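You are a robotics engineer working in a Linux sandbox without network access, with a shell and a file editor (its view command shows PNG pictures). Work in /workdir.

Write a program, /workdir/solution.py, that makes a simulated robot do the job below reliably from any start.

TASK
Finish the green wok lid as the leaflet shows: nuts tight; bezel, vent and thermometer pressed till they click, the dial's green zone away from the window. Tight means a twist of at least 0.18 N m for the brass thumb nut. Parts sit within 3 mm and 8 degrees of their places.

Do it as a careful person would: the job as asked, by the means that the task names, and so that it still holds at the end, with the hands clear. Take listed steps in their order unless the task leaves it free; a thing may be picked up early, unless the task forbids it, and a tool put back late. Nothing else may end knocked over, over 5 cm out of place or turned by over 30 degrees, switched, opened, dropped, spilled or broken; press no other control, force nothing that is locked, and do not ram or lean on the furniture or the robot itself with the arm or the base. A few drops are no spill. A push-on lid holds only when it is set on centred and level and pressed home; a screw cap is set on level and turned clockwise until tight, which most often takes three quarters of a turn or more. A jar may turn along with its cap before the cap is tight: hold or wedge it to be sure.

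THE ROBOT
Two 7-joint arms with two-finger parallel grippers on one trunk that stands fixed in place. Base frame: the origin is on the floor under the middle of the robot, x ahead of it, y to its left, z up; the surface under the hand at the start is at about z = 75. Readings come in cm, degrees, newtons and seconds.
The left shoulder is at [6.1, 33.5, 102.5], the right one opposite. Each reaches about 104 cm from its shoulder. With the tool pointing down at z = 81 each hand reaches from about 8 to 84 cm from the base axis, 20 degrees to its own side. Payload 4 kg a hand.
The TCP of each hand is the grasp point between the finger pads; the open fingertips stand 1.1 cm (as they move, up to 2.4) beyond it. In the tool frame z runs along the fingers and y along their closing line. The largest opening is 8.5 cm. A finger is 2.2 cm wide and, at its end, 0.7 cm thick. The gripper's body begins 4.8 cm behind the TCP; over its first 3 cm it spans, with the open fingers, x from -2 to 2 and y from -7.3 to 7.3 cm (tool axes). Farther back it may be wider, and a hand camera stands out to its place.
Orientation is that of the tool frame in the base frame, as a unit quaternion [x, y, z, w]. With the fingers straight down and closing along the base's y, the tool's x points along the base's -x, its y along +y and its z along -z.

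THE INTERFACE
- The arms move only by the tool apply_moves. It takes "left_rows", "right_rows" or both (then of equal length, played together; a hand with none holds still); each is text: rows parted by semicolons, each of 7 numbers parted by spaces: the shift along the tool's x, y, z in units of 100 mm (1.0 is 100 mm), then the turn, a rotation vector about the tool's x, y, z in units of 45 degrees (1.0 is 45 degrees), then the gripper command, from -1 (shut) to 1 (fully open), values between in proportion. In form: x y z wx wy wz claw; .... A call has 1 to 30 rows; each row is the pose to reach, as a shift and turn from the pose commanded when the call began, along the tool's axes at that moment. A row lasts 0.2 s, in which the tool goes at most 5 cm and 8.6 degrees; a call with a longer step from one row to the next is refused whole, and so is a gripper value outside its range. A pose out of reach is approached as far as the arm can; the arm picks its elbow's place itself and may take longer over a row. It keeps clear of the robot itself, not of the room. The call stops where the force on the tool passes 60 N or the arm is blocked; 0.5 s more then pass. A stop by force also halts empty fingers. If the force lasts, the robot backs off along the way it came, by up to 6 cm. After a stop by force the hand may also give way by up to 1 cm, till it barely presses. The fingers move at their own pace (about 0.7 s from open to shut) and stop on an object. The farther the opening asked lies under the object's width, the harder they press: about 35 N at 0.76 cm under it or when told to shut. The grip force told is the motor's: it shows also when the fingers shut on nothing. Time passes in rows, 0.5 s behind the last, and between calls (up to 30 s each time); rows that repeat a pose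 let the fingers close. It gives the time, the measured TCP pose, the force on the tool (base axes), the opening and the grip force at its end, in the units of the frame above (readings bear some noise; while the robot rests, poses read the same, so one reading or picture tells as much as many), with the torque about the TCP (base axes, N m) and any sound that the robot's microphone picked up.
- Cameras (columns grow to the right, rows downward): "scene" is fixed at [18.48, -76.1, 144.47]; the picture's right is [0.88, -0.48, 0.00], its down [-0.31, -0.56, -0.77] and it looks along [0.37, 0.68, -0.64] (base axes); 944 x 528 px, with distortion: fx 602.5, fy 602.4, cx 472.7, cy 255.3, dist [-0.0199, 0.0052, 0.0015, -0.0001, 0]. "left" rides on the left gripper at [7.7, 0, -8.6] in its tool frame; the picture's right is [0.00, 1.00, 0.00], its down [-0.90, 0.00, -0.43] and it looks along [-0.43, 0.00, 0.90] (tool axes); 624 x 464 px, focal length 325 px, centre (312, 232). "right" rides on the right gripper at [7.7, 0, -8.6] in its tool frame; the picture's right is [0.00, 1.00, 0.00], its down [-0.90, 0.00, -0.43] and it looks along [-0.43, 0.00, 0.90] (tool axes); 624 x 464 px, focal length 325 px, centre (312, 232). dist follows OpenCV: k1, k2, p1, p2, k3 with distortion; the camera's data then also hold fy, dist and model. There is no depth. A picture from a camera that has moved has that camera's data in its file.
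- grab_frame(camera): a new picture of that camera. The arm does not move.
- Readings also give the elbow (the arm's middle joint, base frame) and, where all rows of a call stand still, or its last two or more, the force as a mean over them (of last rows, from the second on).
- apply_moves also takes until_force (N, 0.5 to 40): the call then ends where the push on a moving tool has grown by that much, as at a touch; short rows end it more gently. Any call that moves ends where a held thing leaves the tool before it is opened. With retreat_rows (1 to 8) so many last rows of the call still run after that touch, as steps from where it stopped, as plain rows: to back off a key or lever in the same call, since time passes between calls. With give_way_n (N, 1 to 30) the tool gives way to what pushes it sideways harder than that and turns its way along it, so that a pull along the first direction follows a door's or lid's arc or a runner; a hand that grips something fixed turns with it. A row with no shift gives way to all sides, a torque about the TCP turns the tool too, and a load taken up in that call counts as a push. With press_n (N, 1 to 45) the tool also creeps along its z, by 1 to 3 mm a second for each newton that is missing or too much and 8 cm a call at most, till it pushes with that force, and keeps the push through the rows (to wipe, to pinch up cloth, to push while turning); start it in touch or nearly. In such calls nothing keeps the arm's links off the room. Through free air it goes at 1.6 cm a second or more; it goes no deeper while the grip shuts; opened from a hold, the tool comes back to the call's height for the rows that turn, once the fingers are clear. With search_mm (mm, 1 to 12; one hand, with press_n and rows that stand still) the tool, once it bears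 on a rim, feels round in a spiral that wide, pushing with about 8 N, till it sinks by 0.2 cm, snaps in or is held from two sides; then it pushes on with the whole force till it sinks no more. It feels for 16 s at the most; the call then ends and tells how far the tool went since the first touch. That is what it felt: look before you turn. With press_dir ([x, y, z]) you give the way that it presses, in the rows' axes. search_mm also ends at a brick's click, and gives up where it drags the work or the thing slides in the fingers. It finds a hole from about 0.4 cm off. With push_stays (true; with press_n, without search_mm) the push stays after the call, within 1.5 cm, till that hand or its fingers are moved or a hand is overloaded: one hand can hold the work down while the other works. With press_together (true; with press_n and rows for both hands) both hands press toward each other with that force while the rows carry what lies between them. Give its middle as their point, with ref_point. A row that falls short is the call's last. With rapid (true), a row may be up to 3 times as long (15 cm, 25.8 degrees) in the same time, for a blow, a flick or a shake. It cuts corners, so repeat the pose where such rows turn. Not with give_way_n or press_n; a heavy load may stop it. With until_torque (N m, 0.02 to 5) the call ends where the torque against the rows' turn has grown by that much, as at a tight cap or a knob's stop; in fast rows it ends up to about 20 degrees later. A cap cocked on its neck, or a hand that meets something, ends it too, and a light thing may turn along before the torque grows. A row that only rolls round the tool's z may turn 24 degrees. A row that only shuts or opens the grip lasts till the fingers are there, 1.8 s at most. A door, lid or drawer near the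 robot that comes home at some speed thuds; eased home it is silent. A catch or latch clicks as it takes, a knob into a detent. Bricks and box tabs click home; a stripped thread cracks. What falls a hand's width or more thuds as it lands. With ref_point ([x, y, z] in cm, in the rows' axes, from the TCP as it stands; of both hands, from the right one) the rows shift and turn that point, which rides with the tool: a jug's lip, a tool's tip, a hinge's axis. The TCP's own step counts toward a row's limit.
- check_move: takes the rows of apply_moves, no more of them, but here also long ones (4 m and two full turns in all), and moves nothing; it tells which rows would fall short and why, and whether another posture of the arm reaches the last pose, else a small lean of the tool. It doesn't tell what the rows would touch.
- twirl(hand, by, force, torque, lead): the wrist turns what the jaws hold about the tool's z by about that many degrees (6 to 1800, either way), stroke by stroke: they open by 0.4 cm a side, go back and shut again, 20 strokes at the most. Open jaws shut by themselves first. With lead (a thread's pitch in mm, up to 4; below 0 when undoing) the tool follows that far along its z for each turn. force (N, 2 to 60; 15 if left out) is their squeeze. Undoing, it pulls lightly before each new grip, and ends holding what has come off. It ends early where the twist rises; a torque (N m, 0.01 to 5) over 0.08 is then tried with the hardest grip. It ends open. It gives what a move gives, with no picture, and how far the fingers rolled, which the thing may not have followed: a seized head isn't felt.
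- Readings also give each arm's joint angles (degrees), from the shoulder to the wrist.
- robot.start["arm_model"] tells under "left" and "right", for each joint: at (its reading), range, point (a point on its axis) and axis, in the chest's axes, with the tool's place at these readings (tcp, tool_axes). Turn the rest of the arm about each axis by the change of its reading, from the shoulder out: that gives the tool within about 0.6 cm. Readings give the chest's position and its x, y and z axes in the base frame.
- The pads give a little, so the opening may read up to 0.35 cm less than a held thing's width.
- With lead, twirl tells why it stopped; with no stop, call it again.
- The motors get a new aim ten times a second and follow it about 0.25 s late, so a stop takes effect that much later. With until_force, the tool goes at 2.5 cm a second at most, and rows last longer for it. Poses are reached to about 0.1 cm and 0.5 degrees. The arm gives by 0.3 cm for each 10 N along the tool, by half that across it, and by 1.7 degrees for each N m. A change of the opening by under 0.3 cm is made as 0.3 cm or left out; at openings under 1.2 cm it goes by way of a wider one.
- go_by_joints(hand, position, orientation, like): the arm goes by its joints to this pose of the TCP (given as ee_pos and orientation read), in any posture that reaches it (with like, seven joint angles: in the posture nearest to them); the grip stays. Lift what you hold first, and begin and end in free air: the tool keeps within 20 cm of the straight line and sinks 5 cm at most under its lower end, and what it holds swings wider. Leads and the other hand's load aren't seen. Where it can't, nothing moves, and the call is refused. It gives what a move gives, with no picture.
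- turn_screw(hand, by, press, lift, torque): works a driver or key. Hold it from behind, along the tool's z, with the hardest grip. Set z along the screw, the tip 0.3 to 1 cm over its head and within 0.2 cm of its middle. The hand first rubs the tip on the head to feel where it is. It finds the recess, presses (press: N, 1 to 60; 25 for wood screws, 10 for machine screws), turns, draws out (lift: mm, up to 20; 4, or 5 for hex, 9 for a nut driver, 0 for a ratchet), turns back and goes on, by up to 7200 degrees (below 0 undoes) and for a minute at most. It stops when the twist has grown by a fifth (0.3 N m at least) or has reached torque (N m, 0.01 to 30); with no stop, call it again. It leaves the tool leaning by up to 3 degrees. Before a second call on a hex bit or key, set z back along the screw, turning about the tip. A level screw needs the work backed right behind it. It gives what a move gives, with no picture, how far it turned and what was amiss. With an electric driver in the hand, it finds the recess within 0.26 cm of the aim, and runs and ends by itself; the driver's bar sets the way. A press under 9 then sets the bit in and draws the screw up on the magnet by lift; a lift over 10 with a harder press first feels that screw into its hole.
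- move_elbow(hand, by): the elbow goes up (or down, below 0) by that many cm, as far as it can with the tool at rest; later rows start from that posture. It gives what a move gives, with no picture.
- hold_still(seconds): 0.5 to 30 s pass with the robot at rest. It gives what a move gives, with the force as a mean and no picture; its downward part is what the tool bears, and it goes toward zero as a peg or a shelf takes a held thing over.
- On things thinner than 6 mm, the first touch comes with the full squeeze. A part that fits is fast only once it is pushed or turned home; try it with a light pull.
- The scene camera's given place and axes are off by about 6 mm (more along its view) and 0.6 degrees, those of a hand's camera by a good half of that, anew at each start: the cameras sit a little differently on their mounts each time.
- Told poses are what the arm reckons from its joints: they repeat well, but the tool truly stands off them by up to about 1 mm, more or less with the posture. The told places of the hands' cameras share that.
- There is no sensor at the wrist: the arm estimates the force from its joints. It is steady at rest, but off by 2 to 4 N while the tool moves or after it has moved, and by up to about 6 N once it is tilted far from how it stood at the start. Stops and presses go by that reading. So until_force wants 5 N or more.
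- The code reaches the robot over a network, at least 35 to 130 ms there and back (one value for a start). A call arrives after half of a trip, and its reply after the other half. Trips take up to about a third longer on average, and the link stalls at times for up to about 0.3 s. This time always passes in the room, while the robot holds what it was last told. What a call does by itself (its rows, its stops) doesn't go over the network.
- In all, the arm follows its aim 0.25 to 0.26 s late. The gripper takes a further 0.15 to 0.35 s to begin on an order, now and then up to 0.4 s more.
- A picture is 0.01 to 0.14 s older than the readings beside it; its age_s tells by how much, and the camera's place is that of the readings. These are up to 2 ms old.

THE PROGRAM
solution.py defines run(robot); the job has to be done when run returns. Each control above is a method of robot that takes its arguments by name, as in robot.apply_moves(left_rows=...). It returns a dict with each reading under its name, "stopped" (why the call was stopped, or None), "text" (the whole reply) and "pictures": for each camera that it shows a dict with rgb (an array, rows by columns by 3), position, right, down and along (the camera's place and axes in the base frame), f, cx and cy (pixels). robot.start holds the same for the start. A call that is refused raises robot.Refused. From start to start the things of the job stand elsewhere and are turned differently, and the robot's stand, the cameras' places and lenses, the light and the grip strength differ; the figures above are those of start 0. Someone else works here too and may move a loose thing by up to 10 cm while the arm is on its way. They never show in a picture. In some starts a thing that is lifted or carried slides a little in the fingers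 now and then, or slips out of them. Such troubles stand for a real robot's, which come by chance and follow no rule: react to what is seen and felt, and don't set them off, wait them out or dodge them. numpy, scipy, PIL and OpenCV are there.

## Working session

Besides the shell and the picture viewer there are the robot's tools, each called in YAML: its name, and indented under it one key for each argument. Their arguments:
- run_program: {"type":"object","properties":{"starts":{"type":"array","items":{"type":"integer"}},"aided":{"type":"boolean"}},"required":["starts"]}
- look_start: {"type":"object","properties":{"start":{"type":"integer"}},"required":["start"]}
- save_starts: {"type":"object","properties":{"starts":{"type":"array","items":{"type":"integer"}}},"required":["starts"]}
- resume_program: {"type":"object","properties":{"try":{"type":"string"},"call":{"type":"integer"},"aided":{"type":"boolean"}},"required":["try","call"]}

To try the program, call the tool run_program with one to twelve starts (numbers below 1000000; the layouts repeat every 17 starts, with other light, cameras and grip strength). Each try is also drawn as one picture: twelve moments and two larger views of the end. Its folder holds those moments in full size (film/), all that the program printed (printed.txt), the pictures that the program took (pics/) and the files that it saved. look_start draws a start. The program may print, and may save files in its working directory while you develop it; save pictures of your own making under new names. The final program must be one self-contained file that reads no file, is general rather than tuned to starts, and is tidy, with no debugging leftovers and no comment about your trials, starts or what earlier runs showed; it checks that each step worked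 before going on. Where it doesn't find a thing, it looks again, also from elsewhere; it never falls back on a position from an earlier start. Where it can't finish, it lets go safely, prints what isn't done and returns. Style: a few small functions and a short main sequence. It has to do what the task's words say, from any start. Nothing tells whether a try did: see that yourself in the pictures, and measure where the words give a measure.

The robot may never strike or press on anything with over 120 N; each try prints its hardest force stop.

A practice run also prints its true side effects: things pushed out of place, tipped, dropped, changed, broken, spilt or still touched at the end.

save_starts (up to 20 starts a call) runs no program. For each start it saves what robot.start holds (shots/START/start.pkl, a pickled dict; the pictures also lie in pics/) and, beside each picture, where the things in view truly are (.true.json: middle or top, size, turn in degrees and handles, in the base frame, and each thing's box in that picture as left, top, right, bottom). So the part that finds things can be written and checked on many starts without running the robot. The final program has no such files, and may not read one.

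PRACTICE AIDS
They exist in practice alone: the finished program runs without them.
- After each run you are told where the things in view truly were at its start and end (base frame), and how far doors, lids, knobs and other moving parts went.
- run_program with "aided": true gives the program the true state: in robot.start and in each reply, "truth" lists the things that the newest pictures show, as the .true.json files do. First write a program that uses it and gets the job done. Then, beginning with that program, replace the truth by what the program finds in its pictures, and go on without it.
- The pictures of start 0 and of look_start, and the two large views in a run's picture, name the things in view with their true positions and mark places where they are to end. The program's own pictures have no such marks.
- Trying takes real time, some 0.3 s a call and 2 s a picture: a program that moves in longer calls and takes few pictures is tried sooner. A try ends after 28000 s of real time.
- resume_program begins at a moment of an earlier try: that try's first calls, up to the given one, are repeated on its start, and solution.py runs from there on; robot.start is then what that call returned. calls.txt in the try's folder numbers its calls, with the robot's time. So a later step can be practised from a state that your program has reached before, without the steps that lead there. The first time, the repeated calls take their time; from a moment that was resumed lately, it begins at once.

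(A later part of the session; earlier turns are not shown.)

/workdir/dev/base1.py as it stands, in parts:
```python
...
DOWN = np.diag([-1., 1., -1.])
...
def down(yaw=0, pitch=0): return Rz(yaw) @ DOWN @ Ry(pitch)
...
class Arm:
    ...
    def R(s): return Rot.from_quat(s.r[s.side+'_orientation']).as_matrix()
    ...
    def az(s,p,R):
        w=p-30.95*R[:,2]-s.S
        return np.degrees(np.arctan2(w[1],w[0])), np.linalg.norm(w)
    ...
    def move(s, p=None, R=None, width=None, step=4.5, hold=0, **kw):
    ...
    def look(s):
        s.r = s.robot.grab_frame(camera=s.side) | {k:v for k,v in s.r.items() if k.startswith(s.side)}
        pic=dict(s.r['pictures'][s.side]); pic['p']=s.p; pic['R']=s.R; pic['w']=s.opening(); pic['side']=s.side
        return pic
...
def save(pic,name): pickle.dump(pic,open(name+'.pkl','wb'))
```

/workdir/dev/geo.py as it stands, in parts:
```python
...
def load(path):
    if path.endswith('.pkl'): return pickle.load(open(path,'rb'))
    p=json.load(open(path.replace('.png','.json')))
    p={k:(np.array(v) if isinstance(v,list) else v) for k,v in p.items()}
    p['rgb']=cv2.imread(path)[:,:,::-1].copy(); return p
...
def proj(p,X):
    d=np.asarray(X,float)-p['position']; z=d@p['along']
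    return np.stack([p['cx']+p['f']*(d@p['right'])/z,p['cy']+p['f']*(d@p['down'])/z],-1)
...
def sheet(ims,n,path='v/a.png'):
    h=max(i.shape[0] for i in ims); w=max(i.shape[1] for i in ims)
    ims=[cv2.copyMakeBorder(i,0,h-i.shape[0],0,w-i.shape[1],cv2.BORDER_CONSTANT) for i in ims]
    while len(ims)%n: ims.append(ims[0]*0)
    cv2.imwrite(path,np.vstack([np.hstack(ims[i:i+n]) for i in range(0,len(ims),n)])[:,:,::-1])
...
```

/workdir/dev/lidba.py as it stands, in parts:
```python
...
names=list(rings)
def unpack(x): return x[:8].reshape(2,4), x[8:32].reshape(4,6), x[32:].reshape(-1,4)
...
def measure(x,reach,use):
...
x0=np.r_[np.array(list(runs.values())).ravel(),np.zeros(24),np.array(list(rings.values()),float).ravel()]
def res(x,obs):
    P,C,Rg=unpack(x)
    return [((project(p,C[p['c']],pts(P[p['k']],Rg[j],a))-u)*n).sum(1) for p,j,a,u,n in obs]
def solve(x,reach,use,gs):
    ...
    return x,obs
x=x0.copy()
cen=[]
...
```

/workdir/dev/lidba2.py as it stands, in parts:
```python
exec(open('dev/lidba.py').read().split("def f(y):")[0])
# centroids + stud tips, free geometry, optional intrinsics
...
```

View /workdir/v/a.png

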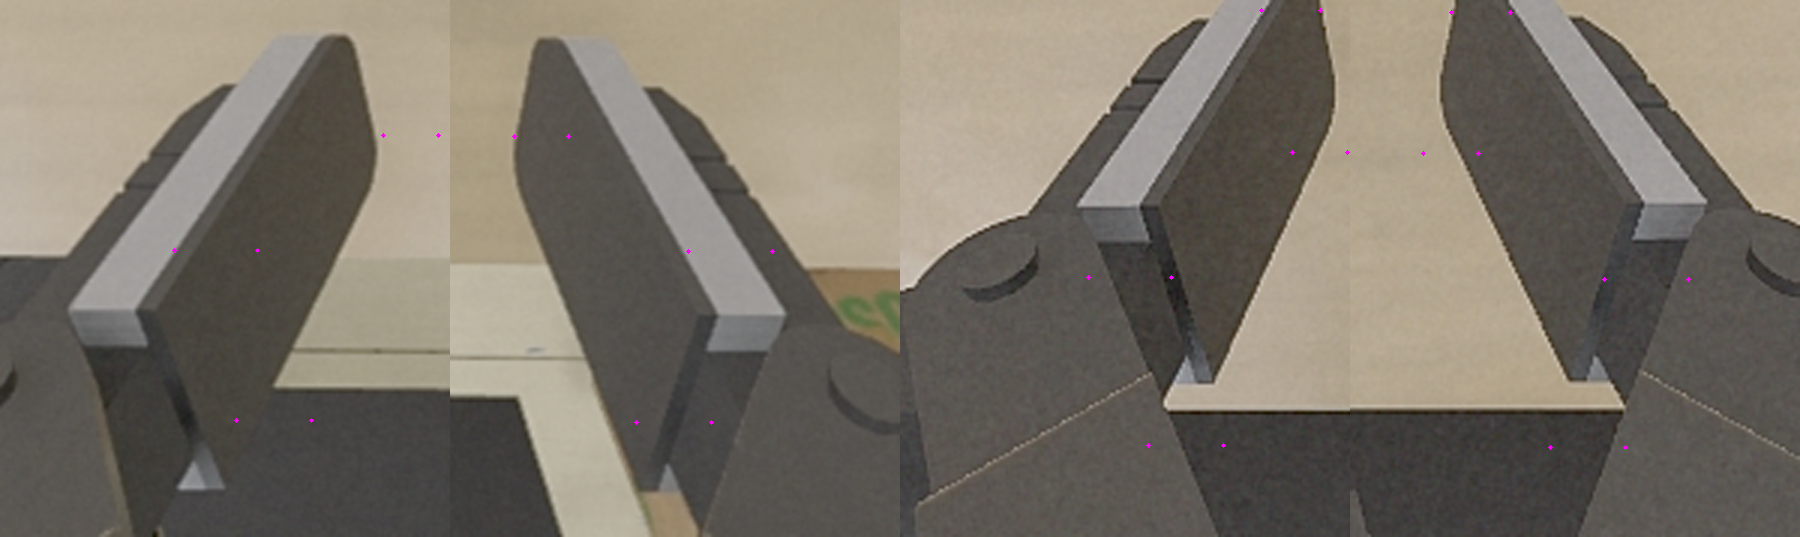

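```bash
cd /workdir; python3 - <<'E'
import sys; sys.path.insert(0,'dev')
from geo import *
import glob
from scipy.spatial.transform import Rotation as Rot
np.set_printoptions(precision=3, suppress=True, linewidth=150)
for pat in ('005_start7/*left*','005_start3/*left*'):
  for f in sorted(glob.glob(f'runs/{pat}.pkl'))[3:14]:
    p=load(f); R=p['R']
    print(f[9:-4],R.T@(p['position']-p['p']),R.T@p['right'],R.T@p['along'],p['age_s'])
for i in range(0,17,2):
    s=pickle.load(open(f'shots/{i}/start.pkl','rb'))
    o=[]
    for c in ('left','right'):
        p=s['pictures'][c]; R=Rot.from_quat(s[c+'_orientation']).as_matrix(); o+=[R.T@(p['position']-s[c+'_ee_pos']),R.T@p['along']]
    print(i,*o)
E
```

```text
start7/fing_left4.6 [ 7.874 -0.118 -8.496] [-0.  1.  0.] [-0.43  -0.     0.903] 0.03
start7/fing_left6 [ 7.873 -0.114 -8.486] [ 0.001  1.    -0.   ] [-0.431  0.001  0.903] 0.025
start7/fing_left8.5 [ 7.891 -0.074 -8.473] [0.002 1.    0.001] [-0.431 -0.     0.902] 0.031
start7/lid_left0 [ 7.926  0.094 -8.463] [ 0.001  1.    -0.   ] [-0.43   0.001  0.903] 0.028
start7/lid_left1 [ 7.852  0.057 -8.478] [-0.  1. -0.] [-0.431  0.     0.903] 0.034
start7/lid_left2 [ 7.79  -0.009 -8.47 ] [0.    1.    0.001] [-0.43  -0.001  0.903] 0.017
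start7/lid_left3 [ 7.847 -0.099 -8.465] [ 0.002  1.    -0.001] [-0.431  0.002  0.902] 0.023
start7/lid_left4 [ 7.854 -0.095 -8.479] [0.    1.    0.001] [-0.431 -0.001  0.902] 0.046
start7/lid_left5 [ 7.869 -0.032 -8.49 ] [0.001 1.    0.002] [-0.431 -0.001  0.902] 0.022
start7/lid_left6 [ 7.831 -0.061 -8.493] [0.001 1.    0.   ] [-0.429 -0.     0.903] 0.021
start7/lid_left7 [ 7.886 -0.072 -8.448] [0.001 1.    0.001] [-0.431 -0.     0.902] 0.017
start3/fing_left4.6 [ 7.72   0.089 -8.59 ] [0.001 1.    0.001] [-0.43  -0.     0.903] 0.032
start3/fing_left6 [ 7.7    0.071 -8.57 ] [0.001 1.    0.   ] [-0.43   0.     0.903] 0.045
start3/fing_left8.5 [ 7.718  0.061 -8.584] [0.001 1.    0.001] [-0.43  -0.     0.903] 0.041
start3/lid_left0 [ 7.662 -0.089 -8.605] [ 0.001  1.    -0.002] [-0.431  0.002  0.902] 0.012
start3/lid_left1 [ 7.727 -0.039 -8.568] [0.001 1.    0.001] [-0.431 -0.001  0.902] 0.024
start3/lid_left2 [ 7.705 -0.013 -8.575] [-0.001  1.     0.   ] [-0.432 -0.001  0.902] 0.04
start3/lid_left3 [ 7.713  0.071 -8.553] [-0.001  1.     0.001] [-0.431 -0.002  0.902] 0.039
start3/lid_left4 [ 7.697  0.052 -8.611] [-0.     1.     0.001] [-0.429 -0.001  0.903] 0.02
start3/lid_left5 [ 7.695  0.068 -8.618] [0.001 1.    0.   ] [-0.43   0.     0.903] 0.027
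start3/lid_left6 [ 7.655  0.063 -8.603] [ 0.001  1.    -0.001] [-0.43   0.001  0.903] 0.036
0 [ 7.727  0.03  -8.585] [-0.432  0.001  0.902] [ 7.68  0.   -8.53] [-0.431  0.001  0.902]
2 [ 7.73   0.055 -8.61 ] [-0.432 -0.001  0.902] [ 7.703  0.01  -8.565] [-0.431 -0.001  0.902]
4 [ 7.62  -0.035 -8.6  ] [-0.429 -0.001  0.903] [ 7.69 -0.02 -8.55] [-0.43  -0.001  0.903]
6 [ 7.706 -0.085 -8.581] [-0.428  0.001  0.904] [ 7.68  -0.003 -8.54 ] [-0.429  0.     0.903]
8 [ 7.773  0.016 -8.616] [-0.43   0.     0.903] [ 7.723  0.02  -8.545] [-0.43   0.     0.903]
10 [ 7.62   0.005 -8.6  ] [-0.43   0.001  0.903] [ 7.673 -0.01  -8.565] [-0.429  0.002  0.903]
12 [ 7.7  -0.06 -8.6 ] [-0.431 -0.001  0.902] [ 7.707 -0.04  -8.555] [-0.432 -0.001  0.902]
14 [ 7.63   0.045 -8.6  ] [-0.43  -0.001  0.903] [ 7.703  0.037 -8.555] [-0.431 -0.001  0.902]
16 [ 7.67  0.06 -8.6 ] [-0.429  0.002  0.903] [ 7.64   0.047 -8.54 ] [-0.43   0.     0.903]
```

```bash
cd /workdir; cat > dev/fing2.py <<'E'
import sys; sys.path.insert(0,'dev')
from geo import *
import glob
from scipy.spatial.transform import Rotation as Rot
np.set_printoptions(precision=3, suppress=True, linewidth=150)
C0=np.array([7.7,0,-8.6]); al=np.radians(25.5); A0=np.array([[0,-np.cos(al),-np.sin(al)],[1,0,0],[0,-np.sin(al),np.cos(al)]])
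def tip(w): return np.interp(w,[0,2.44,3.44,4.64,6.04,8.52],[2.4,2.39,2.32,2.17,1.88,1.1])
# g: a,b,len,xn,xf,xtop,gap, tilt
G0=np.array([.13,.68,3.75,1.1,-1.1,.85,0,0.])
def model(w,g):
    a,b,ln,xn,xf,xt,gap,tl=g; z=tip(w); h=w/2+gap; P=[];T=[];S=[]
    segs=[((xn,h+a,z-.6),(xn,h+a,z-ln+.1),14,1),((xn,h+b,z-ln+.1),(xn,h+b,z-.6),14,1),((xn,h+a+.08,z-ln),(xn,h+b-.08,z-ln),5,1),
          ((xf,h,z-.6),(xf,h,z-ln+.3),12,0),((-.55,h,z),(.55,h,z),6,0),((xt,h+.1,z-.03),(xt,h+b-.1,z-.03),4,0)]
    for sg in (1,-1):
        for p,q,n,pol in segs:
            p=np.array(p);q=np.array(q); X=np.linspace(p,q,n); X[:,1]+=tl*.01*(X[:,2]-z)
            P.append(X*[1,sg,1]);T.append(np.tile((q-p)*[1,sg,1],(n,1)));S.append(np.full(n,pol*sg))
    return np.vstack(P),np.vstack(T),np.concatenate(S)
def pr(c,X):
    d=(X-C0-c[:3])@(A0@Rot.from_rotvec(c[3:],degrees=True).as_matrix()); return d[:,:2]/d[:,2:]*324.8+[312,232]
def meas(p,c,g,reach):
    X,T,S=model(p['w'],g); u=pr(c,X); t=pr(c,X+T*.001)-u; n=np.c_[t[:,1],-t[:,0]]; n/=np.linalg.norm(n,axis=1)[:,None]
    s=np.arange(-reach-1,reach+1.01,.5); m=(u[:,None]+n[:,None]*s[None,:,None]).astype(np.float32)
    f=cv2.remap(p['f32'],m[...,0],m[...,1],cv2.INTER_CUBIC); d=f[:,2:]-f[:,:-2]; ss=s[1:-1]
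    gg=np.where(S[:,None]==0,np.linalg.norm(d,axis=2),np.maximum(0,POL*S[:,None]*d[...,2])*1.7)
    i=(gg*np.exp(-.5*(ss/reach)**2))[:,1:-1].argmax(1)+1; ar=np.arange(len(i)); l,cc,r=gg[ar,i-1],gg[ar,i],gg[ar,i+1]
    off=ss[i]+.25*(l-r)/np.minimum(l-2*cc+r,-1e-6); ok=(cc>=l)&(cc>=r)&(cc>8)
    return ok,u+n*off[:,None],n,gg[:,len(ss)//2]
POL=1
def init(p):
    X,T,S=model(p['w'],G0); im=cv2.GaussianBlur(p['f32'][...,2],(0,0),1.5); gx=cv2.Sobel(im,-1,1,0)/8; gy=cv2.Sobel(im,-1,0,1)/8
    u=pr(np.zeros(6),X); t=pr(np.zeros(6),X+T*.001)-u; n=np.c_[t[:,1],-t[:,0]]; n/=np.linalg.norm(n,axis=1)[:,None]
    c=np.stack(np.meshgrid(*[np.arange(-1,1.01,.1)]*3),-1).reshape(-1,3)
    d=(X[None]-C0-c[:,None])@A0; m=(d[...,:2]/d[...,2:]*324.8+[312,232]).astype(np.float32)
    v=cv2.remap(gx,m[...,0],m[...,1],1)*n[:,0]+cv2.remap(gy,m[...,0],m[...,1],1)*n[:,1]
    sc=np.minimum(np.where(S==0,abs(v),POL*S*v),6).mean(1)
    return np.r_[c[sc.argmax()],0,0,0],sc.max()
V=[]
for k,(r,side) in enumerate([(r,s) for r in ('005_start3','005_start7') for s in ('left','right')]):
    for w in (8.5,6,4.6,3.4,2.4):
        p=load(f'runs/{r}/fing_{side}{w}.pkl'); p['c']=k; V.append(p)
k=4
for i in range(17):
    s=pickle.load(open(f'shots/{i}/start.pkl','rb'))
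    for side in ('left','right'):
        p=s['pictures'][side]; p['w']=s[side+'_opening']; p['c']=k; k+=1; V.append(p)
for p in V: p['f32']=cv2.GaussianBlur(p['rgb'].astype(np.float32),(0,0),.6)
a=init(V[0])[1]; POL=-1; b=init(V[0])[1]; POL=1 if a>b else -1; print('POL',POL,a,b)
C=np.zeros((k,6))
for p in V:
    if p['w']>8: C[p['c']]=init(p)[0]
g=G0.copy(); sg=np.r_[[.3,.3,.3,.4,.4,.4]*k,.1,.1,.1,.01,.01,.1,.05,1]
for reach in (5,4,3,2,2,2):
    H=np.diag(1/sg**2)*.3; x=np.r_[C.ravel(),g]; b=H@(x-np.r_[np.zeros(6*k),G0]); rs=[]
    for p in V:
        c=C[p['c']]; ok,u,n,_=meas(p,c,g,reach); f=lambda y:((pr(y[:6],model(p['w'],y[6:])[0])-u)*n).sum(1)[ok]
        y=np.r_[c,g]; r=f(y); J=np.array([(f(y+e*1e-4)-r)/1e-4 for e in np.eye(14)]).T; w=1/(1+(r/(.2*reach))**2); idx=np.r_[6*p['c']+np.arange(6),6*k+np.arange(8)]
        H[np.ix_(idx,idx)]+=J.T@(J*w[:,None]); b[idx]+=J.T@(w*r); rs.append(np.median(abs(r)))
    x-=np.linalg.solve(H,b); C=x[:-8].reshape(-1,6); g=x[-8:]; print(np.median(rs),max(rs),g)
print(C[:4]); print(C[[10,11,18,19]]); print(C[4:].mean(0),C[4:].std(0)); print(np.round(rs[:20],2))
pickle.dump(C,open('dev/mounts.pkl','wb'))
E
time python3 dev/fing2.py
```

```text
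POL 1 5.69108079393431 2.430452611260028
0.7535397188250957 1.5498985582564009 [ 0.146  0.662  3.74   1.097 -1.095  0.873  0.004 -0.036]
0.10915987579937166 0.3606394831205634 [ 0.146  0.661  3.736  1.096 -1.094  0.879  0.002 -0.056]
0.09171396355739656 0.3122995318056574 [ 0.146  0.661  3.736  1.096 -1.094  0.88   0.002 -0.058]
0.08657909202602851 0.3296583404371132 [ 0.146  0.66   3.738  1.096 -1.094  0.88   0.002 -0.04 ]
0.08945912069630166 0.3453926488087898 [ 0.146  0.66   3.739  1.096 -1.094  0.88   0.002 -0.038]
0.08942057322362107 0.3516491071122865 [ 0.146  0.659  3.739  1.097 -1.094  0.88   0.002 -0.044]
[[ 0.099  0.266  0.188 -0.312 -0.023  0.154]
 [-0.225  0.384  0.854 -0.107  0.057 -0.194]
 [-0.514 -0.084  0.128 -0.39  -0.003  0.165]
 [ 0.505 -0.287 -0.032 -0.339  0.342 -0.039]]
[[ 0.071  0.249  0.182 -0.134  0.052  0.103]
 [-0.23   0.374  0.864 -0.099  0.057 -0.252]
 [-0.537 -0.085  0.133 -0.284 -0.039  0.189]
 [ 0.481 -0.28  -0.077 -0.055  0.28  -0.078]]
[-0.061  0.019  0.084 -0.007  0.085 -0.055] [0.265 0.16  0.373 0.175 0.152 0.172]
[0.13 0.16 0.07 0.09 0.1  0.13 0.08 0.09 0.07 0.08 0.14 0.35 0.14 0.13 0.18 0.24 0.1  0.08 0.09 0.24]
real	0m3.719s
user	0m3.562s
sys	0m0.444s
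```

```bash
cd /workdir; cat > dev/lidba3.py <<'E'
src=open('dev/lidba.py').read()
exec(src.split("x=x0.copy()")[0])
M=pickle.load(open('dev/mounts.pkl','rb'))[:4]
C0=np.array([7.7,0,-8.6]); al=np.radians(25.5); A0=np.array([[0,-np.cos(al),-np.sin(al)],[1,0,0],[0,-np.sin(al),np.cos(al)]])
import sys
mode=sys.argv[1]
for p in V:
    m=M[p['c']]; A=np.c_[p['right'],p['down'],p['along']]; R=A@A0.T if mode[1]=='c' else p['R']
    pos=p['position']+R@m[:3] if mode[0]=='c' else p['p']+R@(C0+m[:3])
    A=R@A0@Rot.from_rotvec(m[3:],degrees=True).as_matrix()
    p['position']=pos; p['right'],p['down'],p['along']=A.T
def solve(x,reach,use,gs):
    obs=measure(x,reach,use)
    sg=np.r_[[.3,.3,.003,1]*2,[.001,.001,.001,.1,.1,.05]*4,np.tile([gs,gs,.5,gs],len(names))]
    sg[32]=.001; sg[32+names.index('rim')*4]=.001; sg[33+names.index('rim')*4]=.001
    for it in range(2):
        f=lambda x:np.concatenate(res(x,obs)); r=f(x)
        J=np.array([(f(x+e*1e-4)-r)/1e-4 for e in np.eye(len(x))]).T
        w=1/(1+(r/(reach*.35))**2)*.02
        x=x-np.linalg.solve(J.T@(J*w[:,None])+np.diag(1/sg**2),J.T@(w*r)+(x-x0)/sg**2)
    return x,obs
x=x0.copy()
for reach,use,gs in [(8,['vent','wh'],.01),(6,['vent','wh','th'],.01),(5,['vent','wh','th'],.01),(4,names,.1),(3,names,.1),(3,names,.1)]:
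    x,obs=solve(x,reach,use,gs)
P,C,Rg=unpack(x); print(mode,np.median(abs(np.concatenate(res(x,obs)))));print(P,C[:,3:].ravel())
R=res(x,obs)
for j,n in enumerate(names): print(n,Rg[j],np.median(abs(np.concatenate([r for r,o in zip(R,obs) if o[1]==j]))).round(2),end='; ')
E=[]
for p in V:
    oo=[(r,o) for r,o in zip(R,obs) if o[0] is p and names[o[1]] in ('co','ci','vent','th')]
    r=np.concatenate([a for a,_ in oo]); n=np.concatenate([o[4] for _,o in oo]); E.append(np.linalg.lstsq(n,r)[0])
print('\n',np.array(E).T.round(1),np.std(E))
E
for m in cc tc; do python3 dev/lidba3.py $m; done
```

```text
cc 0.5335948452907003
[[ 69.586  -7.696  75.    -89.395]
 [ 49.115   0.831  75.     91.906]] [ 0.069 -0.061  0.006  0.019  0.037 -0.013 -0.09   0.11   0.017  0.171 -0.05  -0.016]
co [-0.    -5.603  5.068  2.662] 0.53; ci [-0.004 -5.609  5.028  2.486] 0.54; wh [-0.001 -5.604  4.319  1.781] 0.47; vent [-4.     5.787  4.394  0.807] 0.46; th [3.59  5.59  4.375 0.35 ] 0.48; rim [ 0.     0.     0.284 13.923] 0.5; flat [ 0.006 -0.011  4.463  9.457] 0.57; s1 [-5.205 -0.007 10.81   0.249] 0.95; s2 [ 5.206 -0.017 10.812  0.244] 0.86; 
 [[ 2.5  1.9  1.9 -1.4 -0.5 -1.2 -1.4 -0.6 -0.4  0.3  0.5 -0.1  0.5  0.3 -0.1 -0.1 -3.2 -1.9 -0.2  0.4  1.3  1.5  0.2  1.8  0.5 -1.4  0.3  0.2  0.2
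  -0.8  0.1  0.4  0.  -0.4 -0.   0.2]
 [-0.7  0.3  0.3  0.1  0.3 -0.9 -1.7  0.1  0.2  0.8  0.1  0.4  0.3 -0.7 -1.2 -1.1  0.7 -0.   0.1 -0.1  0.1  0.3 -0.5  1.3  2.4  1.7  0.5 -0.1 -0.3
  -0.2 -0.4 -0.8 -0.4  0.2  0.6  1.1]] 0.9739913552801724
tc 0.5092922281407465
[[ 69.569  -7.676  75.    -89.441]
 [ 49.118   0.803  75.     91.99 ]] [ 0.066 -0.032  0.006 -0.009  0.039 -0.012  0.225  0.037  0.015  0.149 -0.034 -0.017]
co [-0.    -5.605  5.138  2.663] 0.49; ci [-0.006 -5.611  5.093  2.486] 0.51; wh [-0.001 -5.606  4.396  1.782] 0.45; vent [-3.995  5.789  4.458  0.809] 0.44; th [3.6   5.586 4.457 0.354] 0.51; rim [ 0.     0.     0.34  13.927] 0.47; flat [ 0.001 -0.007  4.526  9.465] 0.53; s1 [-5.204 -0.01  10.833  0.252] 0.89; s2 [ 5.213 -0.027 10.867  0.244] 0.81; 
 [[ 2.1  1.6  1.8 -1.  -0.3 -0.7 -0.8 -1.  -0.3  0.1  0.2  0.1  0.6  0.2  0.2  0.  -2.2 -1.2 -0.   0.1  0.7  1.6  0.3  1.6 -0.  -0.4  0.6  0.4  0.2
  -0.5 -0.3  0.2 -0.  -0.6  0.   0.7]
 [ 0.1  0.1  0.6 -0.1  0.4 -0.8 -1.1  0.2  0.4  0.6  0.3  0.3  0.3 -0.6 -1.2 -0.9 -0.1 -0.5 -0.2 -0.6 -0.5 -0.8 -0.5  0.4  0.6  0.4  0.3 -0.1 -0.7
   0.1 -0.5 -0.4 -0.2 -0.   1.4  1.4]] 0.7519539076793976
```

```bash
cd /workdir; cat dev/base1.py > solution.py; cat >> solution.py <<'E'
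def run(robot):
    L, R = Arm(robot,'left'), Arm(robot,'right')
    T={}
    def note(r):
        for t in r['truth']: T[(t['name'],tuple(t['centre']))]=t
    note(robot.start)
    save({k:v for k,v in robot.start.items()},'start')
    rng=np.random.default_rng(int(L.p[0]*100))
    for A in (L,R): A.move([38,42*A.sg,102],down(100*A.sg))
    for A in (L,R):
        for k,(x,y,pitch) in enumerate([(50,38,0),(50,10,0),(68,10,25),(68,38,25)]):
            A.move([x,y*A.sg,101],down(180,pitch),hold=1); save(A.look(),f'survey_{A.side}{k}'); note(A.r)
        names=('seal','pane','bezel','grommet','valve','thermometer') if A is L else ('washer','post','nut','shield','bar')
        for k,t in enumerate(sorted([t for t in T.values() if t['name'].split()[-1] in names and t['name']!='eye nut' and t['centre'][1]<50],key=lambda t:t['centre'][0])):
            c=np.array(t['centre']); az=A.az(c,DOWN)[0]; d=np.hypot(*(c-A.S)[:2])
            if d>69: yaw,pitch=az+180+rng.uniform(-20,20),20
            elif d<40: yaw,pitch=az+90*A.sg,0
            else: yaw,pitch=az+rng.uniform(100,260),0
            Rm=down(yaw,pitch); n=t['name'].split()[-1]
            p=c-Rm@[2,0,10.5]; p[2]=max(p[2],90)
            A.move(p,Rm,width=8.5,hold=1); v=A.look(); v['t']=t; save(v,f'far_{A.side}{k}_{n}')
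            A.move(c-Rm@[0,0,6.],Rm,width=min(t['size'][1]+1.4,8.5),hold=2); v=A.look(); v['t']=t; save(v,f'near_{A.side}{k}_{n}')
            A.move(A.p+[0,0,10])
        A.move([38,42*A.sg,102],down(100*A.sg),width=8.5)
    save(list(T.values()),'truth')
E
```

```text
(no output)
```

run_program:
  starts: [17,19,23,24,25,27,29,30]
  aided: true

```text
start 17: the program ran to its end; ended at 108 s after 90 calls; force stops 0; side effects: none; picture: runs/006_start17/film.png
truly, at the start (base frame, cm): green wok lid middle [67.8, -6.0, 80.5], turned -88.0 degrees; orange window seal middle [57.8, 23.8, 77.0], turned -87.0 degrees; window pane middle [65.9, 23.3, 77.0], turned -90.0 degrees; heat shield middle [75.8, -31.5, 76.3], turned -90.0 degrees; beech lid bar middle [62.8, -36.2, 75.8], turned 125.0 degrees; white heat washer middle [52.8, -27.4, 75.4], turned 1.0 degrees; black lid post middle [42.7, -25.4, 76.4], turned 10.0 degrees; white heat washer middle [49.8, -3.5, 75.4], turned -142.0 degrees; black lid post middle [47.7, -43.6, 76.4], turned 78.0 degrees; window bezel middle [63.9, 33.5, 75.6], turned 136.0 degrees; black vent grommet middle [86.7, 28.9, 75.7], turned 127.0 degrees; red steam valve middle [60.6, 7.8, 76.0], turned 119.0 degrees; lid thermometer middle [45.1, 8.2, 76.8], turned -43.0 degrees; brass thumb nut middle [53.6, -39.9, 75.7], turned 85.0 degrees; brass thumb nut middle [70.3, -24.7, 75.7], turned 132.0 degrees; eye nut middle [56.3, 44.4, 77.0], turned -90.0 degrees
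truly, at the end (base frame, cm): green wok lid middle [67.8, -6.0, 80.5], turned -88.0 degrees; orange window seal middle [57.8, 23.8, 77.0], turned -87.0 degrees; window pane middle [65.9, 23.3, 77.0], turned -90.0 degrees; heat shield middle [75.8, -31.5, 76.3], turned -90.0 degrees; beech lid bar middle [62.8, -36.2, 75.8], turned 125.0 degrees; white heat washer middle [52.8, -27.4, 75.4], turned 1.0 degrees; white heat washer middle [49.8, -3.5, 75.4], turned -142.0 degrees; black lid post middle [47.7, -43.6, 76.4], turned 78.0 degrees; window bezel middle [63.9, 33.5, 75.6], turned 136.0 degrees; black vent grommet middle [86.7, 28.9, 75.7], turned 127.0 degrees; red steam valve middle [60.6, 7.8, 76.0], turned 119.0 degrees; brass thumb nut middle [53.6, -39.9, 75.7], turned 85.0 degrees; brass thumb nut middle [70.3, -24.7, 75.7], turned 132.0 degrees; eye nut middle [56.3, 44.4, 77.0], turned -90.0 degrees; eye nut middle [56.3, 51.2, 77.0], turned -90.0 degrees; eye nut middle [56.3, 58.0, 77.0], turned -90.0 degrees

start 19: the program ran to its end; ended at 109 s after 90 calls; force stops 0; side effects: none; picture: runs/006_start19/film.png
truly, at the start (base frame, cm): green wok lid middle [67.2, 2.7, 80.5], turned -85.0 degrees; orange window seal middle [58.1, 33.3, 77.0], turned -90.0 degrees; window pane middle [65.7, 33.7, 77.0], turned -94.0 degrees; heat shield middle [75.8, -21.5, 76.3], turned -90.0 degrees; beech lid bar middle [64.7, -17.3, 75.8], turned -1.0 degrees; white heat washer middle [61.7, -30.9, 75.4], turned -173.0 degrees; black lid post middle [51.9, -34.5, 76.4], turned 35.0 degrees; white heat washer middle [74.8, -36.9, 75.4], turned 40.0 degrees; black lid post middle [59.4, -37.7, 76.4], turned -51.0 degrees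; window bezel middle [77.2, 24.0, 76.2], turned 93.0 degrees; black vent grommet middle [47.4, 1.3, 75.7], turned -5.0 degrees; red steam valve middle [59.8, 42.6, 76.0], turned 88.0 degrees; lid thermometer middle [62.4, 26.9, 77.6], turned -167.0 degrees; brass thumb nut middle [81.7, -29.3, 75.7], turned 92.0 degrees; brass thumb nut middle [42.6, -23.8, 75.7], turned 68.0 degrees
truly, at the end (base frame, cm): green wok lid middle [67.2, 2.7, 80.5], turned -85.0 degrees; orange window seal middle [58.1, 33.3, 77.0], turned -90.0 degrees; window pane middle [65.7, 33.7, 77.0], turned -94.0 degrees; heat shield middle [75.8, -21.5, 76.3], turned -90.0 degrees; beech lid bar middle [64.7, -17.3, 75.8], turned -1.0 degrees; white heat washer middle [61.7, -30.9, 75.4], turned -173.0 degrees; black lid post middle [51.9, -34.5, 76.4], turned 35.0 degrees; white heat washer middle [71.0, -34.2, 75.4], turned 42.0 degrees; black lid post middle [59.4, -37.7, 76.4], turned -51.0 degrees; window bezel middle [77.2, 24.0, 76.2], turned 93.0 degrees; red steam valve middle [59.8, 42.6, 76.0], turned 88.0 degrees; lid thermometer middle [62.4, 26.9, 77.6], turned -167.0 degrees; brass thumb nut middle [81.7, -29.3, 75.7], turned 92.0 degrees; eye nut middle [56.3, 54.4, 77.0], turned -90.0 degrees; green grip end middle [63.3, 54.4, 76.5], turned -90.0 degrees; black grip end middle [63.3, 61.2, 76.5], turned -90.0 degrees

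start 23: the program ran to its end; ended at 104 s after 90 calls; force stops 0; side effects: none; picture: runs/006_start23/film.png
truly, at the start (base frame, cm): green wok lid middle [50.7, 1.8, 80.5], turned -174.0 degrees; orange window seal middle [58.1, 33.3, 77.0], turned -90.0 degrees; window pane middle [66.3, 32.7, 77.0], turned -89.0 degrees; heat shield middle [75.8, -21.5, 76.3], turned -90.0 degrees; beech lid bar middle [78.0, -34.3, 75.8], turned 167.0 degrees; white heat washer middle [53.0, -23.0, 75.4], turned -7.0 degrees; black lid post middle [76.9, 14.0, 76.4], turned -155.0 degrees; white heat washer middle [84.4, -24.5, 75.4], turned -151.0 degrees; black lid post middle [75.8, -11.1, 76.4], turned 153.0 degrees; window bezel middle [75.1, 30.3, 76.4], turned 1.0 degrees; black vent grommet middle [64.8, 43.4, 75.7], turned -125.0 degrees; red steam valve middle [77.5, 3.8, 76.0], turned -55.0 degrees; lid thermometer middle [74.6, 42.3, 76.8], turned -13.0 degrees; brass thumb nut middle [68.1, -19.8, 75.7], turned -71.0 degrees; brass thumb nut middle [60.1, -19.6, 75.7], turned -34.0 degrees; eye nut middle [56.3, 54.4, 77.0], turned -90.0 degrees
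truly, at the end (base frame, cm): green wok lid middle [50.7, 1.8, 80.5], turned -174.0 degrees; window pane middle [66.3, 32.7, 77.0], turned -89.0 degrees; heat shield middle [75.8, -21.5, 76.3], turned -90.0 degrees; beech lid bar middle [78.0, -34.3, 75.8], turned 167.0 degrees; white heat washer middle [53.0, -23.0, 75.4], turned -7.0 degrees; black lid post middle [76.9, 14.0, 76.4], turned -155.0 degrees; white heat washer middle [84.4, -24.5, 75.4], turned -151.0 degrees; black lid post middle [75.8, -11.1, 76.4], turned 153.0 degrees; window bezel middle [75.1, 30.3, 76.4], turned 1.0 degrees; red steam valve middle [77.5, 3.8, 76.0], turned -55.0 degrees; brass thumb nut middle [68.1, -19.8, 75.7], turned -71.0 degrees; brass thumb nut middle [60.1, -19.6, 75.7], turned -34.0 degrees; eye nut middle [56.3, 54.4, 77.0], turned -90.0 degrees; eye nut middle [56.3, 61.2, 77.0], turned -90.0 degrees; green grip end middle [63.3, 54.4, 76.5], turned -90.0 degrees; eye nut middle [56.3, 68.0, 77.0], turned -90.0 degrees
SHORT [72.065  4.426 90.   ] [72.13  6.88 90.12] [175.3, -71.5, 94.9, 63.7, 87.0, 81.7, -52.6] (np.float64(-26.494363959249043), np.float64(64.1909058159245)) 
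SHORT [75.461  4.035 81.638] [72.31  6.83 89.92] [175.4, -72.2, 94.0, 63.5, 88.2, 82.2, -52.9] (np.float64(-25.470950585598224), np.float64(65.7519983292103)) 
SHORT [72.31  6.83 99.92] [72.31  7.08 92.07] [175.3, -68.6, 97.0, 62.7, 83.8, 80.8, -51.7] (np.float64(-24.390778635813405), np.float64(66.65367886634449)) 
SHORT [75.05 13.31 92.09] [74.84 13.26 85.39] [35.8, 79.8, -6.7, 2.3, 12.6, 78.3, -17.3] (np.float64(36.24105294289799), np.float64(75.4190866522229))

start 24: the program ran to its end; ended at 98 s after 90 calls; force stops 0; side effects: none; picture: runs/006_start24/film.png
truly, at the start (base frame, cm): green wok lid middle [49.2, 0.8, 80.5], turned 92.0 degrees; orange window seal middle [58.1, 33.3, 77.0], turned -90.0 degrees; window pane middle [65.2, 33.1, 77.0], turned -96.0 degrees; heat shield middle [75.3, -21.5, 76.3], turned -91.0 degrees; beech lid bar middle [68.1, -19.6, 75.8], turned -93.0 degrees; white heat washer middle [54.9, -23.9, 75.4], turned -50.0 degrees; black lid post middle [58.6, -34.4, 76.4], turned 71.0 degrees; white heat washer middle [82.6, -26.4, 75.4], turned 77.0 degrees; black lid post middle [76.0, 3.0, 76.4], turned -25.0 degrees; window bezel middle [77.7, 29.7, 76.2], turned 145.0 degrees; black vent grommet middle [61.8, 41.1, 75.7], turned 67.0 degrees; red steam valve middle [77.2, 19.8, 76.0], turned 32.0 degrees; lid thermometer middle [68.7, 8.7, 76.8], turned -66.0 degrees; brass thumb nut middle [62.9, -23.4, 75.7], turned 74.0 degrees; brass thumb nut middle [66.5, -1.9, 75.7], turned 78.0 degrees
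truly, at the end (base frame, cm): green wok lid middle [49.2, 0.8, 80.5], turned 92.0 degrees; orange window seal middle [58.1, 33.3, 77.0], turned -90.0 degrees; window pane middle [65.2, 33.1, 77.0], turned -96.0 degrees; heat shield middle [75.3, -21.5, 76.3], turned -91.0 degrees; beech lid bar middle [68.1, -19.6, 75.8], turned -93.0 degrees; black lid post middle [58.6, -34.4, 76.4], turned 71.0 degrees; white heat washer middle [82.6, -26.4, 75.4], turned 77.0 degrees; black lid post middle [76.0, 3.0, 76.4], turned -25.0 degrees; window bezel middle [77.7, 29.7, 76.2], turned 145.0 degrees; black vent grommet middle [61.8, 41.1, 75.7], turned 67.0 degrees; red steam valve middle [77.2, 19.8, 76.0], turned 32.0 degrees; lid thermometer middle [68.7, 8.7, 76.8], turned -66.0 degrees; brass thumb nut middle [66.5, -1.9, 75.7], turned 78.0 degrees; green grip end middle [63.3, 54.4, 76.5], turned -90.0 degrees; green long grip middle [70.8, 54.4, 78.1], turned -90.0 degrees

start 25: the program ran to its end; ended at 115 s after 91 calls; force stops 0; side effects: none; picture: runs/006_start25/film.png
truly, at the start (base frame, cm): green wok lid middle [60.3, -11.0, 80.5], turned -90.0 degrees; orange window seal middle [53.8, 18.1, 77.0], turned -96.0 degrees; window pane middle [60.9, 17.9, 77.0], turned -85.0 degrees; heat shield middle [70.8, -36.5, 76.3], turned -90.0 degrees; beech lid bar middle [59.2, -50.5, 75.8], turned 16.0 degrees; white heat washer middle [58.8, -37.6, 75.4], turned -40.0 degrees; black lid post middle [65.0, -36.3, 76.4], turned 94.0 degrees; white heat washer middle [75.6, -30.0, 75.4], turned 166.0 degrees; black lid post middle [36.5, -37.1, 76.4], turned 157.0 degrees; window bezel middle [65.7, 30.1, 75.6], turned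 -94.0 degrees; black vent grommet middle [66.8, 17.9, 76.5], turned 108.0 degrees; red steam valve middle [52.8, 5.7, 76.0], turned -26.0 degrees; lid thermometer middle [85.0, 15.3, 76.8], turned -128.0 degrees; brass thumb nut middle [37.8, -14.2, 75.7], turned 40.0 degrees; brass thumb nut middle [46.4, -40.4, 75.7], turned -45.0 degrees; eye nut middle [51.3, 39.4, 77.0], turned -90.0 degrees
truly, at the end (base frame, cm): green wok lid middle [60.3, -11.0, 80.5], turned -90.0 degrees; orange window seal middle [53.8, 18.1, 77.0], turned -96.0 degrees; window pane middle [60.9, 17.9, 77.0], turned -85.0 degrees; heat shield middle [70.8, -36.5, 76.3], turned -90.0 degrees; beech lid bar middle [59.2, -50.5, 75.8], turned 16.0 degrees; white heat washer middle [58.8, -37.6, 75.4], turned -40.0 degrees; black lid post middle [65.0, -36.3, 76.4], turned 94.0 degrees; white heat washer middle [75.6, -30.0, 75.4], turned 166.0 degrees; black lid post middle [36.5, -37.1, 76.4], turned 157.0 degrees; window bezel middle [65.7, 30.1, 75.6], turned -94.0 degrees; black vent grommet middle [66.8, 17.9, 76.5], turned 108.0 degrees; red steam valve middle [52.8, 5.7, 76.0], turned -26.0 degrees; lid thermometer middle [85.0, 15.3, 76.8], turned -128.0 degrees; brass thumb nut middle [37.8, -14.2, 75.7], turned 40.0 degrees; brass thumb nut middle [46.4, -40.4, 75.7], turned -45.0 degrees; eye nut middle [51.3, 39.4, 77.0], turned -90.0 degrees

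start 27: the program ran to its end; ended at 102 s after 90 calls; force stops 0; side effects: none; picture: runs/006_start27/film.png
truly, at the start (base frame, cm): green wok lid middle [60.8, -12.0, 80.5], turned 180.0 degrees; orange window seal middle [53.4, 17.8, 77.0], turned -81.0 degrees; window pane middle [61.6, 17.9, 77.0], turned -100.0 degrees; heat shield middle [70.8, -36.5, 76.3], turned -90.0 degrees; beech lid bar middle [60.5, -45.0, 75.8], turned 113.0 degrees; white heat washer middle [45.9, -34.2, 75.4], turned -69.0 degrees; black lid post middle [41.8, -40.7, 76.4], turned -42.0 degrees; white heat washer middle [30.9, -26.5, 75.4], turned -2.0 degrees; black lid post middle [53.6, -30.9, 76.4], turned -72.0 degrees; window bezel middle [72.3, 10.5, 76.3], turned 66.0 degrees; black vent grommet middle [42.9, 1.7, 75.7], turned -157.0 degrees; red steam valve middle [46.0, 19.4, 76.0], turned 106.0 degrees; lid thermometer middle [80.2, 24.7, 76.8], turned -128.0 degrees; brass thumb nut middle [41.8, -23.9, 75.7], turned -163.0 degrees; brass thumb nut middle [40.8, -47.5, 75.7], turned -73.0 degrees; eye nut middle [51.3, 39.4, 77.0], turned -90.0 degrees
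truly, at the end (base frame, cm): green wok lid middle [60.8, -12.0, 80.5], turned 180.0 degrees; heat shield middle [70.8, -36.5, 76.3], turned -90.0 degrees; beech lid bar middle [60.5, -45.0, 75.8], turned 113.0 degrees; white heat washer middle [45.9, -34.2, 75.4], turned -69.0 degrees; black lid post middle [41.8, -40.7, 76.4], turned -42.0 degrees; white heat washer middle [30.9, -26.5, 75.4], turned -2.0 degrees; black lid post middle [53.6, -30.9, 76.4], turned -72.0 degrees; window bezel middle [72.3, 10.5, 76.3], turned 66.0 degrees; black vent grommet middle [42.9, 1.7, 75.7], turned -157.0 degrees; red steam valve middle [46.0, 19.4, 76.0], turned 106.0 degrees; lid thermometer middle [80.2, 24.7, 76.8], turned -128.0 degrees; brass thumb nut middle [41.8, -23.9, 75.7], turned -163.0 degrees; brass thumb nut middle [40.8, -47.5, 75.7], turned -73.0 degrees

start 29: the program ran to its end; ended at 104 s after 90 calls; force stops 0; side effects: none; picture: runs/006_start29/film.png
truly, at the start (base frame, cm): green wok lid middle [64.2, 5.0, 80.5], turned -2.0 degrees; orange window seal middle [58.1, 33.3, 77.0], turned -90.0 degrees; window pane middle [65.8, 33.4, 77.0], turned -85.0 degrees; heat shield middle [75.8, -21.5, 76.3], turned -90.0 degrees; beech lid bar middle [65.5, -18.0, 75.8], turned -99.0 degrees; white heat washer middle [57.1, -25.8, 75.4], turned -80.0 degrees; black lid post middle [53.6, -37.5, 76.4], turned 125.0 degrees; white heat washer middle [86.4, -18.1, 75.4], turned 159.0 degrees; black lid post middle [51.3, -31.6, 76.4], turned -86.0 degrees; window bezel middle [52.6, 43.4, 75.6], turned 17.0 degrees; black vent grommet middle [50.2, 28.6, 75.7], turned 104.0 degrees; red steam valve middle [68.1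, 42.2, 76.0], turned 98.0 degrees; lid thermometer middle [62.2, 26.2, 77.6], turned 144.0 degrees; brass thumb nut middle [57.6, -14.8, 75.7], turned 165.0 degrees; brass thumb nut middle [73.5, -34.4, 75.7], turned -170.0 degrees
truly, at the end (base frame, cm): green wok lid middle [64.2, 5.0, 80.5], turned -2.0 degrees; orange window seal middle [58.1, 33.3, 77.0], turned -90.0 degrees; window pane middle [65.8, 33.4, 77.0], turned -85.0 degrees; heat shield middle [75.8, -21.5, 76.3], turned -90.0 degrees; beech lid bar middle [65.5, -18.0, 75.8], turned -99.0 degrees; black lid post middle [53.6, -37.5, 76.4], turned 125.0 degrees; white heat washer middle [86.4, -18.1, 75.4], turned 159.0 degrees; black lid post middle [51.3, -31.6, 76.4], turned -86.0 degrees; window bezel middle [52.6, 43.4, 75.6], turned 17.0 degrees; black vent grommet middle [50.2, 28.6, 75.7], turned 104.0 degrees; red steam valve middle [68.1, 42.2, 76.0], turned 98.0 degrees; lid thermometer middle [62.2, 26.2, 77.6], turned 144.0 degrees; brass thumb nut middle [73.5, -34.4, 75.7], turned -170.0 degrees; eye nut middle [56.3, 54.4, 77.0], turned -90.0 degrees; eye nut middle [56.3, 61.2, 77.0], turned -90.0 degrees; green grip end middle [63.3, 54.4, 76.5], turned -90.0 degrees

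start 30: the program ran to its end; ended at 106 s after 90 calls; force stops 0; side effects: none; picture: runs/006_start30/film.png
truly, at the start (base frame, cm): green wok lid middle [60.3, -6.0, 80.5], turned -90.0 degrees; orange window seal middle [53.1, 23.3, 77.0], turned -90.0 degrees; window pane middle [60.9, 23.3, 77.0], turned -90.0 degrees; heat shield middle [70.8, -31.5, 76.3], turned -90.0 degrees; beech lid bar middle [62.0, -34.9, 75.8], turned -107.0 degrees; white heat washer middle [52.2, -33.3, 75.4], turned -151.0 degrees; black lid post middle [38.8, -4.1, 76.4], turned -93.0 degrees; white heat washer middle [76.7, -24.1, 75.4], turned 136.0 degrees; black lid post middle [54.1, -45.6, 76.4], turned 175.0 degrees; window bezel middle [46.9, 14.7, 76.1], turned -103.0 degrees; black vent grommet middle [58.7, 10.5, 76.1], turned 174.0 degrees; red steam valve middle [58.4, 17.8, 76.8], turned -136.0 degrees; lid thermometer middle [38.2, 14.6, 76.8], turned -64.0 degrees; brass thumb nut middle [41.7, -23.5, 75.7], turned 179.0 degrees; brass thumb nut middle [55.1, -26.5, 75.7], turned -124.0 degrees; eye nut middle [51.3, 44.4, 77.0], turned -90.0 degrees
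truly, at the end (base frame, cm): green wok lid middle [60.3, -6.0, 80.5], turned -90.0 degrees; orange window seal middle [53.1, 23.3, 77.0], turned -90.0 degrees; window pane middle [60.9, 23.3, 77.0], turned -90.0 degrees; heat shield middle [70.8, -31.5, 76.3], turned -90.0 degrees; beech lid bar middle [62.0, -34.9, 75.8], turned -107.0 degrees; white heat washer middle [52.2, -33.3, 75.4], turned -151.0 degrees; black lid post middle [38.8, -4.1, 76.4], turned -93.0 degrees; white heat washer middle [76.7, -24.1, 75.4], turned 136.0 degrees; black lid post middle [54.1, -45.6, 76.4], turned 175.0 degrees; window bezel middle [46.9, 14.7, 76.1], turned -103.0 degrees; black vent grommet middle [58.7, 10.5, 76.1], turned 174.0 degrees; red steam valve middle [58.4, 17.8, 76.8], turned -136.0 degrees; lid thermometer middle [38.2, 14.6, 76.8], turned -64.0 degrees; brass thumb nut middle [41.7, -23.5, 75.7], turned 179.0 degrees; brass thumb nut middle [55.1, -26.5, 75.7], turned -124.0 degrees; eye nut middle [51.3, 44.4, 77.0], turned -90.0 degrees
```

```bash
cd /workdir
python3 - <<'E'
import sys; sys.path.insert(0,'dev')
from geo import *
import glob
rows=[]
names=['seal','pane','bezel','grommet','valve','thermometer','washer','post','nut','shield','bar']
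ims=[]
for r in (17,19,23,24,25,27,29,30):
    for n in names:
        p=load(sorted(glob.glob(f'runs/006_start{r}/far_*_{n}.pkl'))[0]); u=proj(p,p['t']['centre']).astype(int)
        im=cv2.copyMakeBorder(p['rgb'],80,80,80,80,0); ims.append(im[u[1]+20:u[1]+140,u[0]:u[0]+160])
sheet(ims,11)
sheet([cv2.resize(load(f'runs/006_start30/survey_{s}{k}.pkl')['rgb'],None,fx=.7,fy=.7,interpolation=cv2.INTER_AREA) for s,k in [('left',3),('left',2),('right',2),('right',3),('left',0),('left',1),('right',1),('right',0)]],4,'v/b.png')
E
```

```text
(no output)
```

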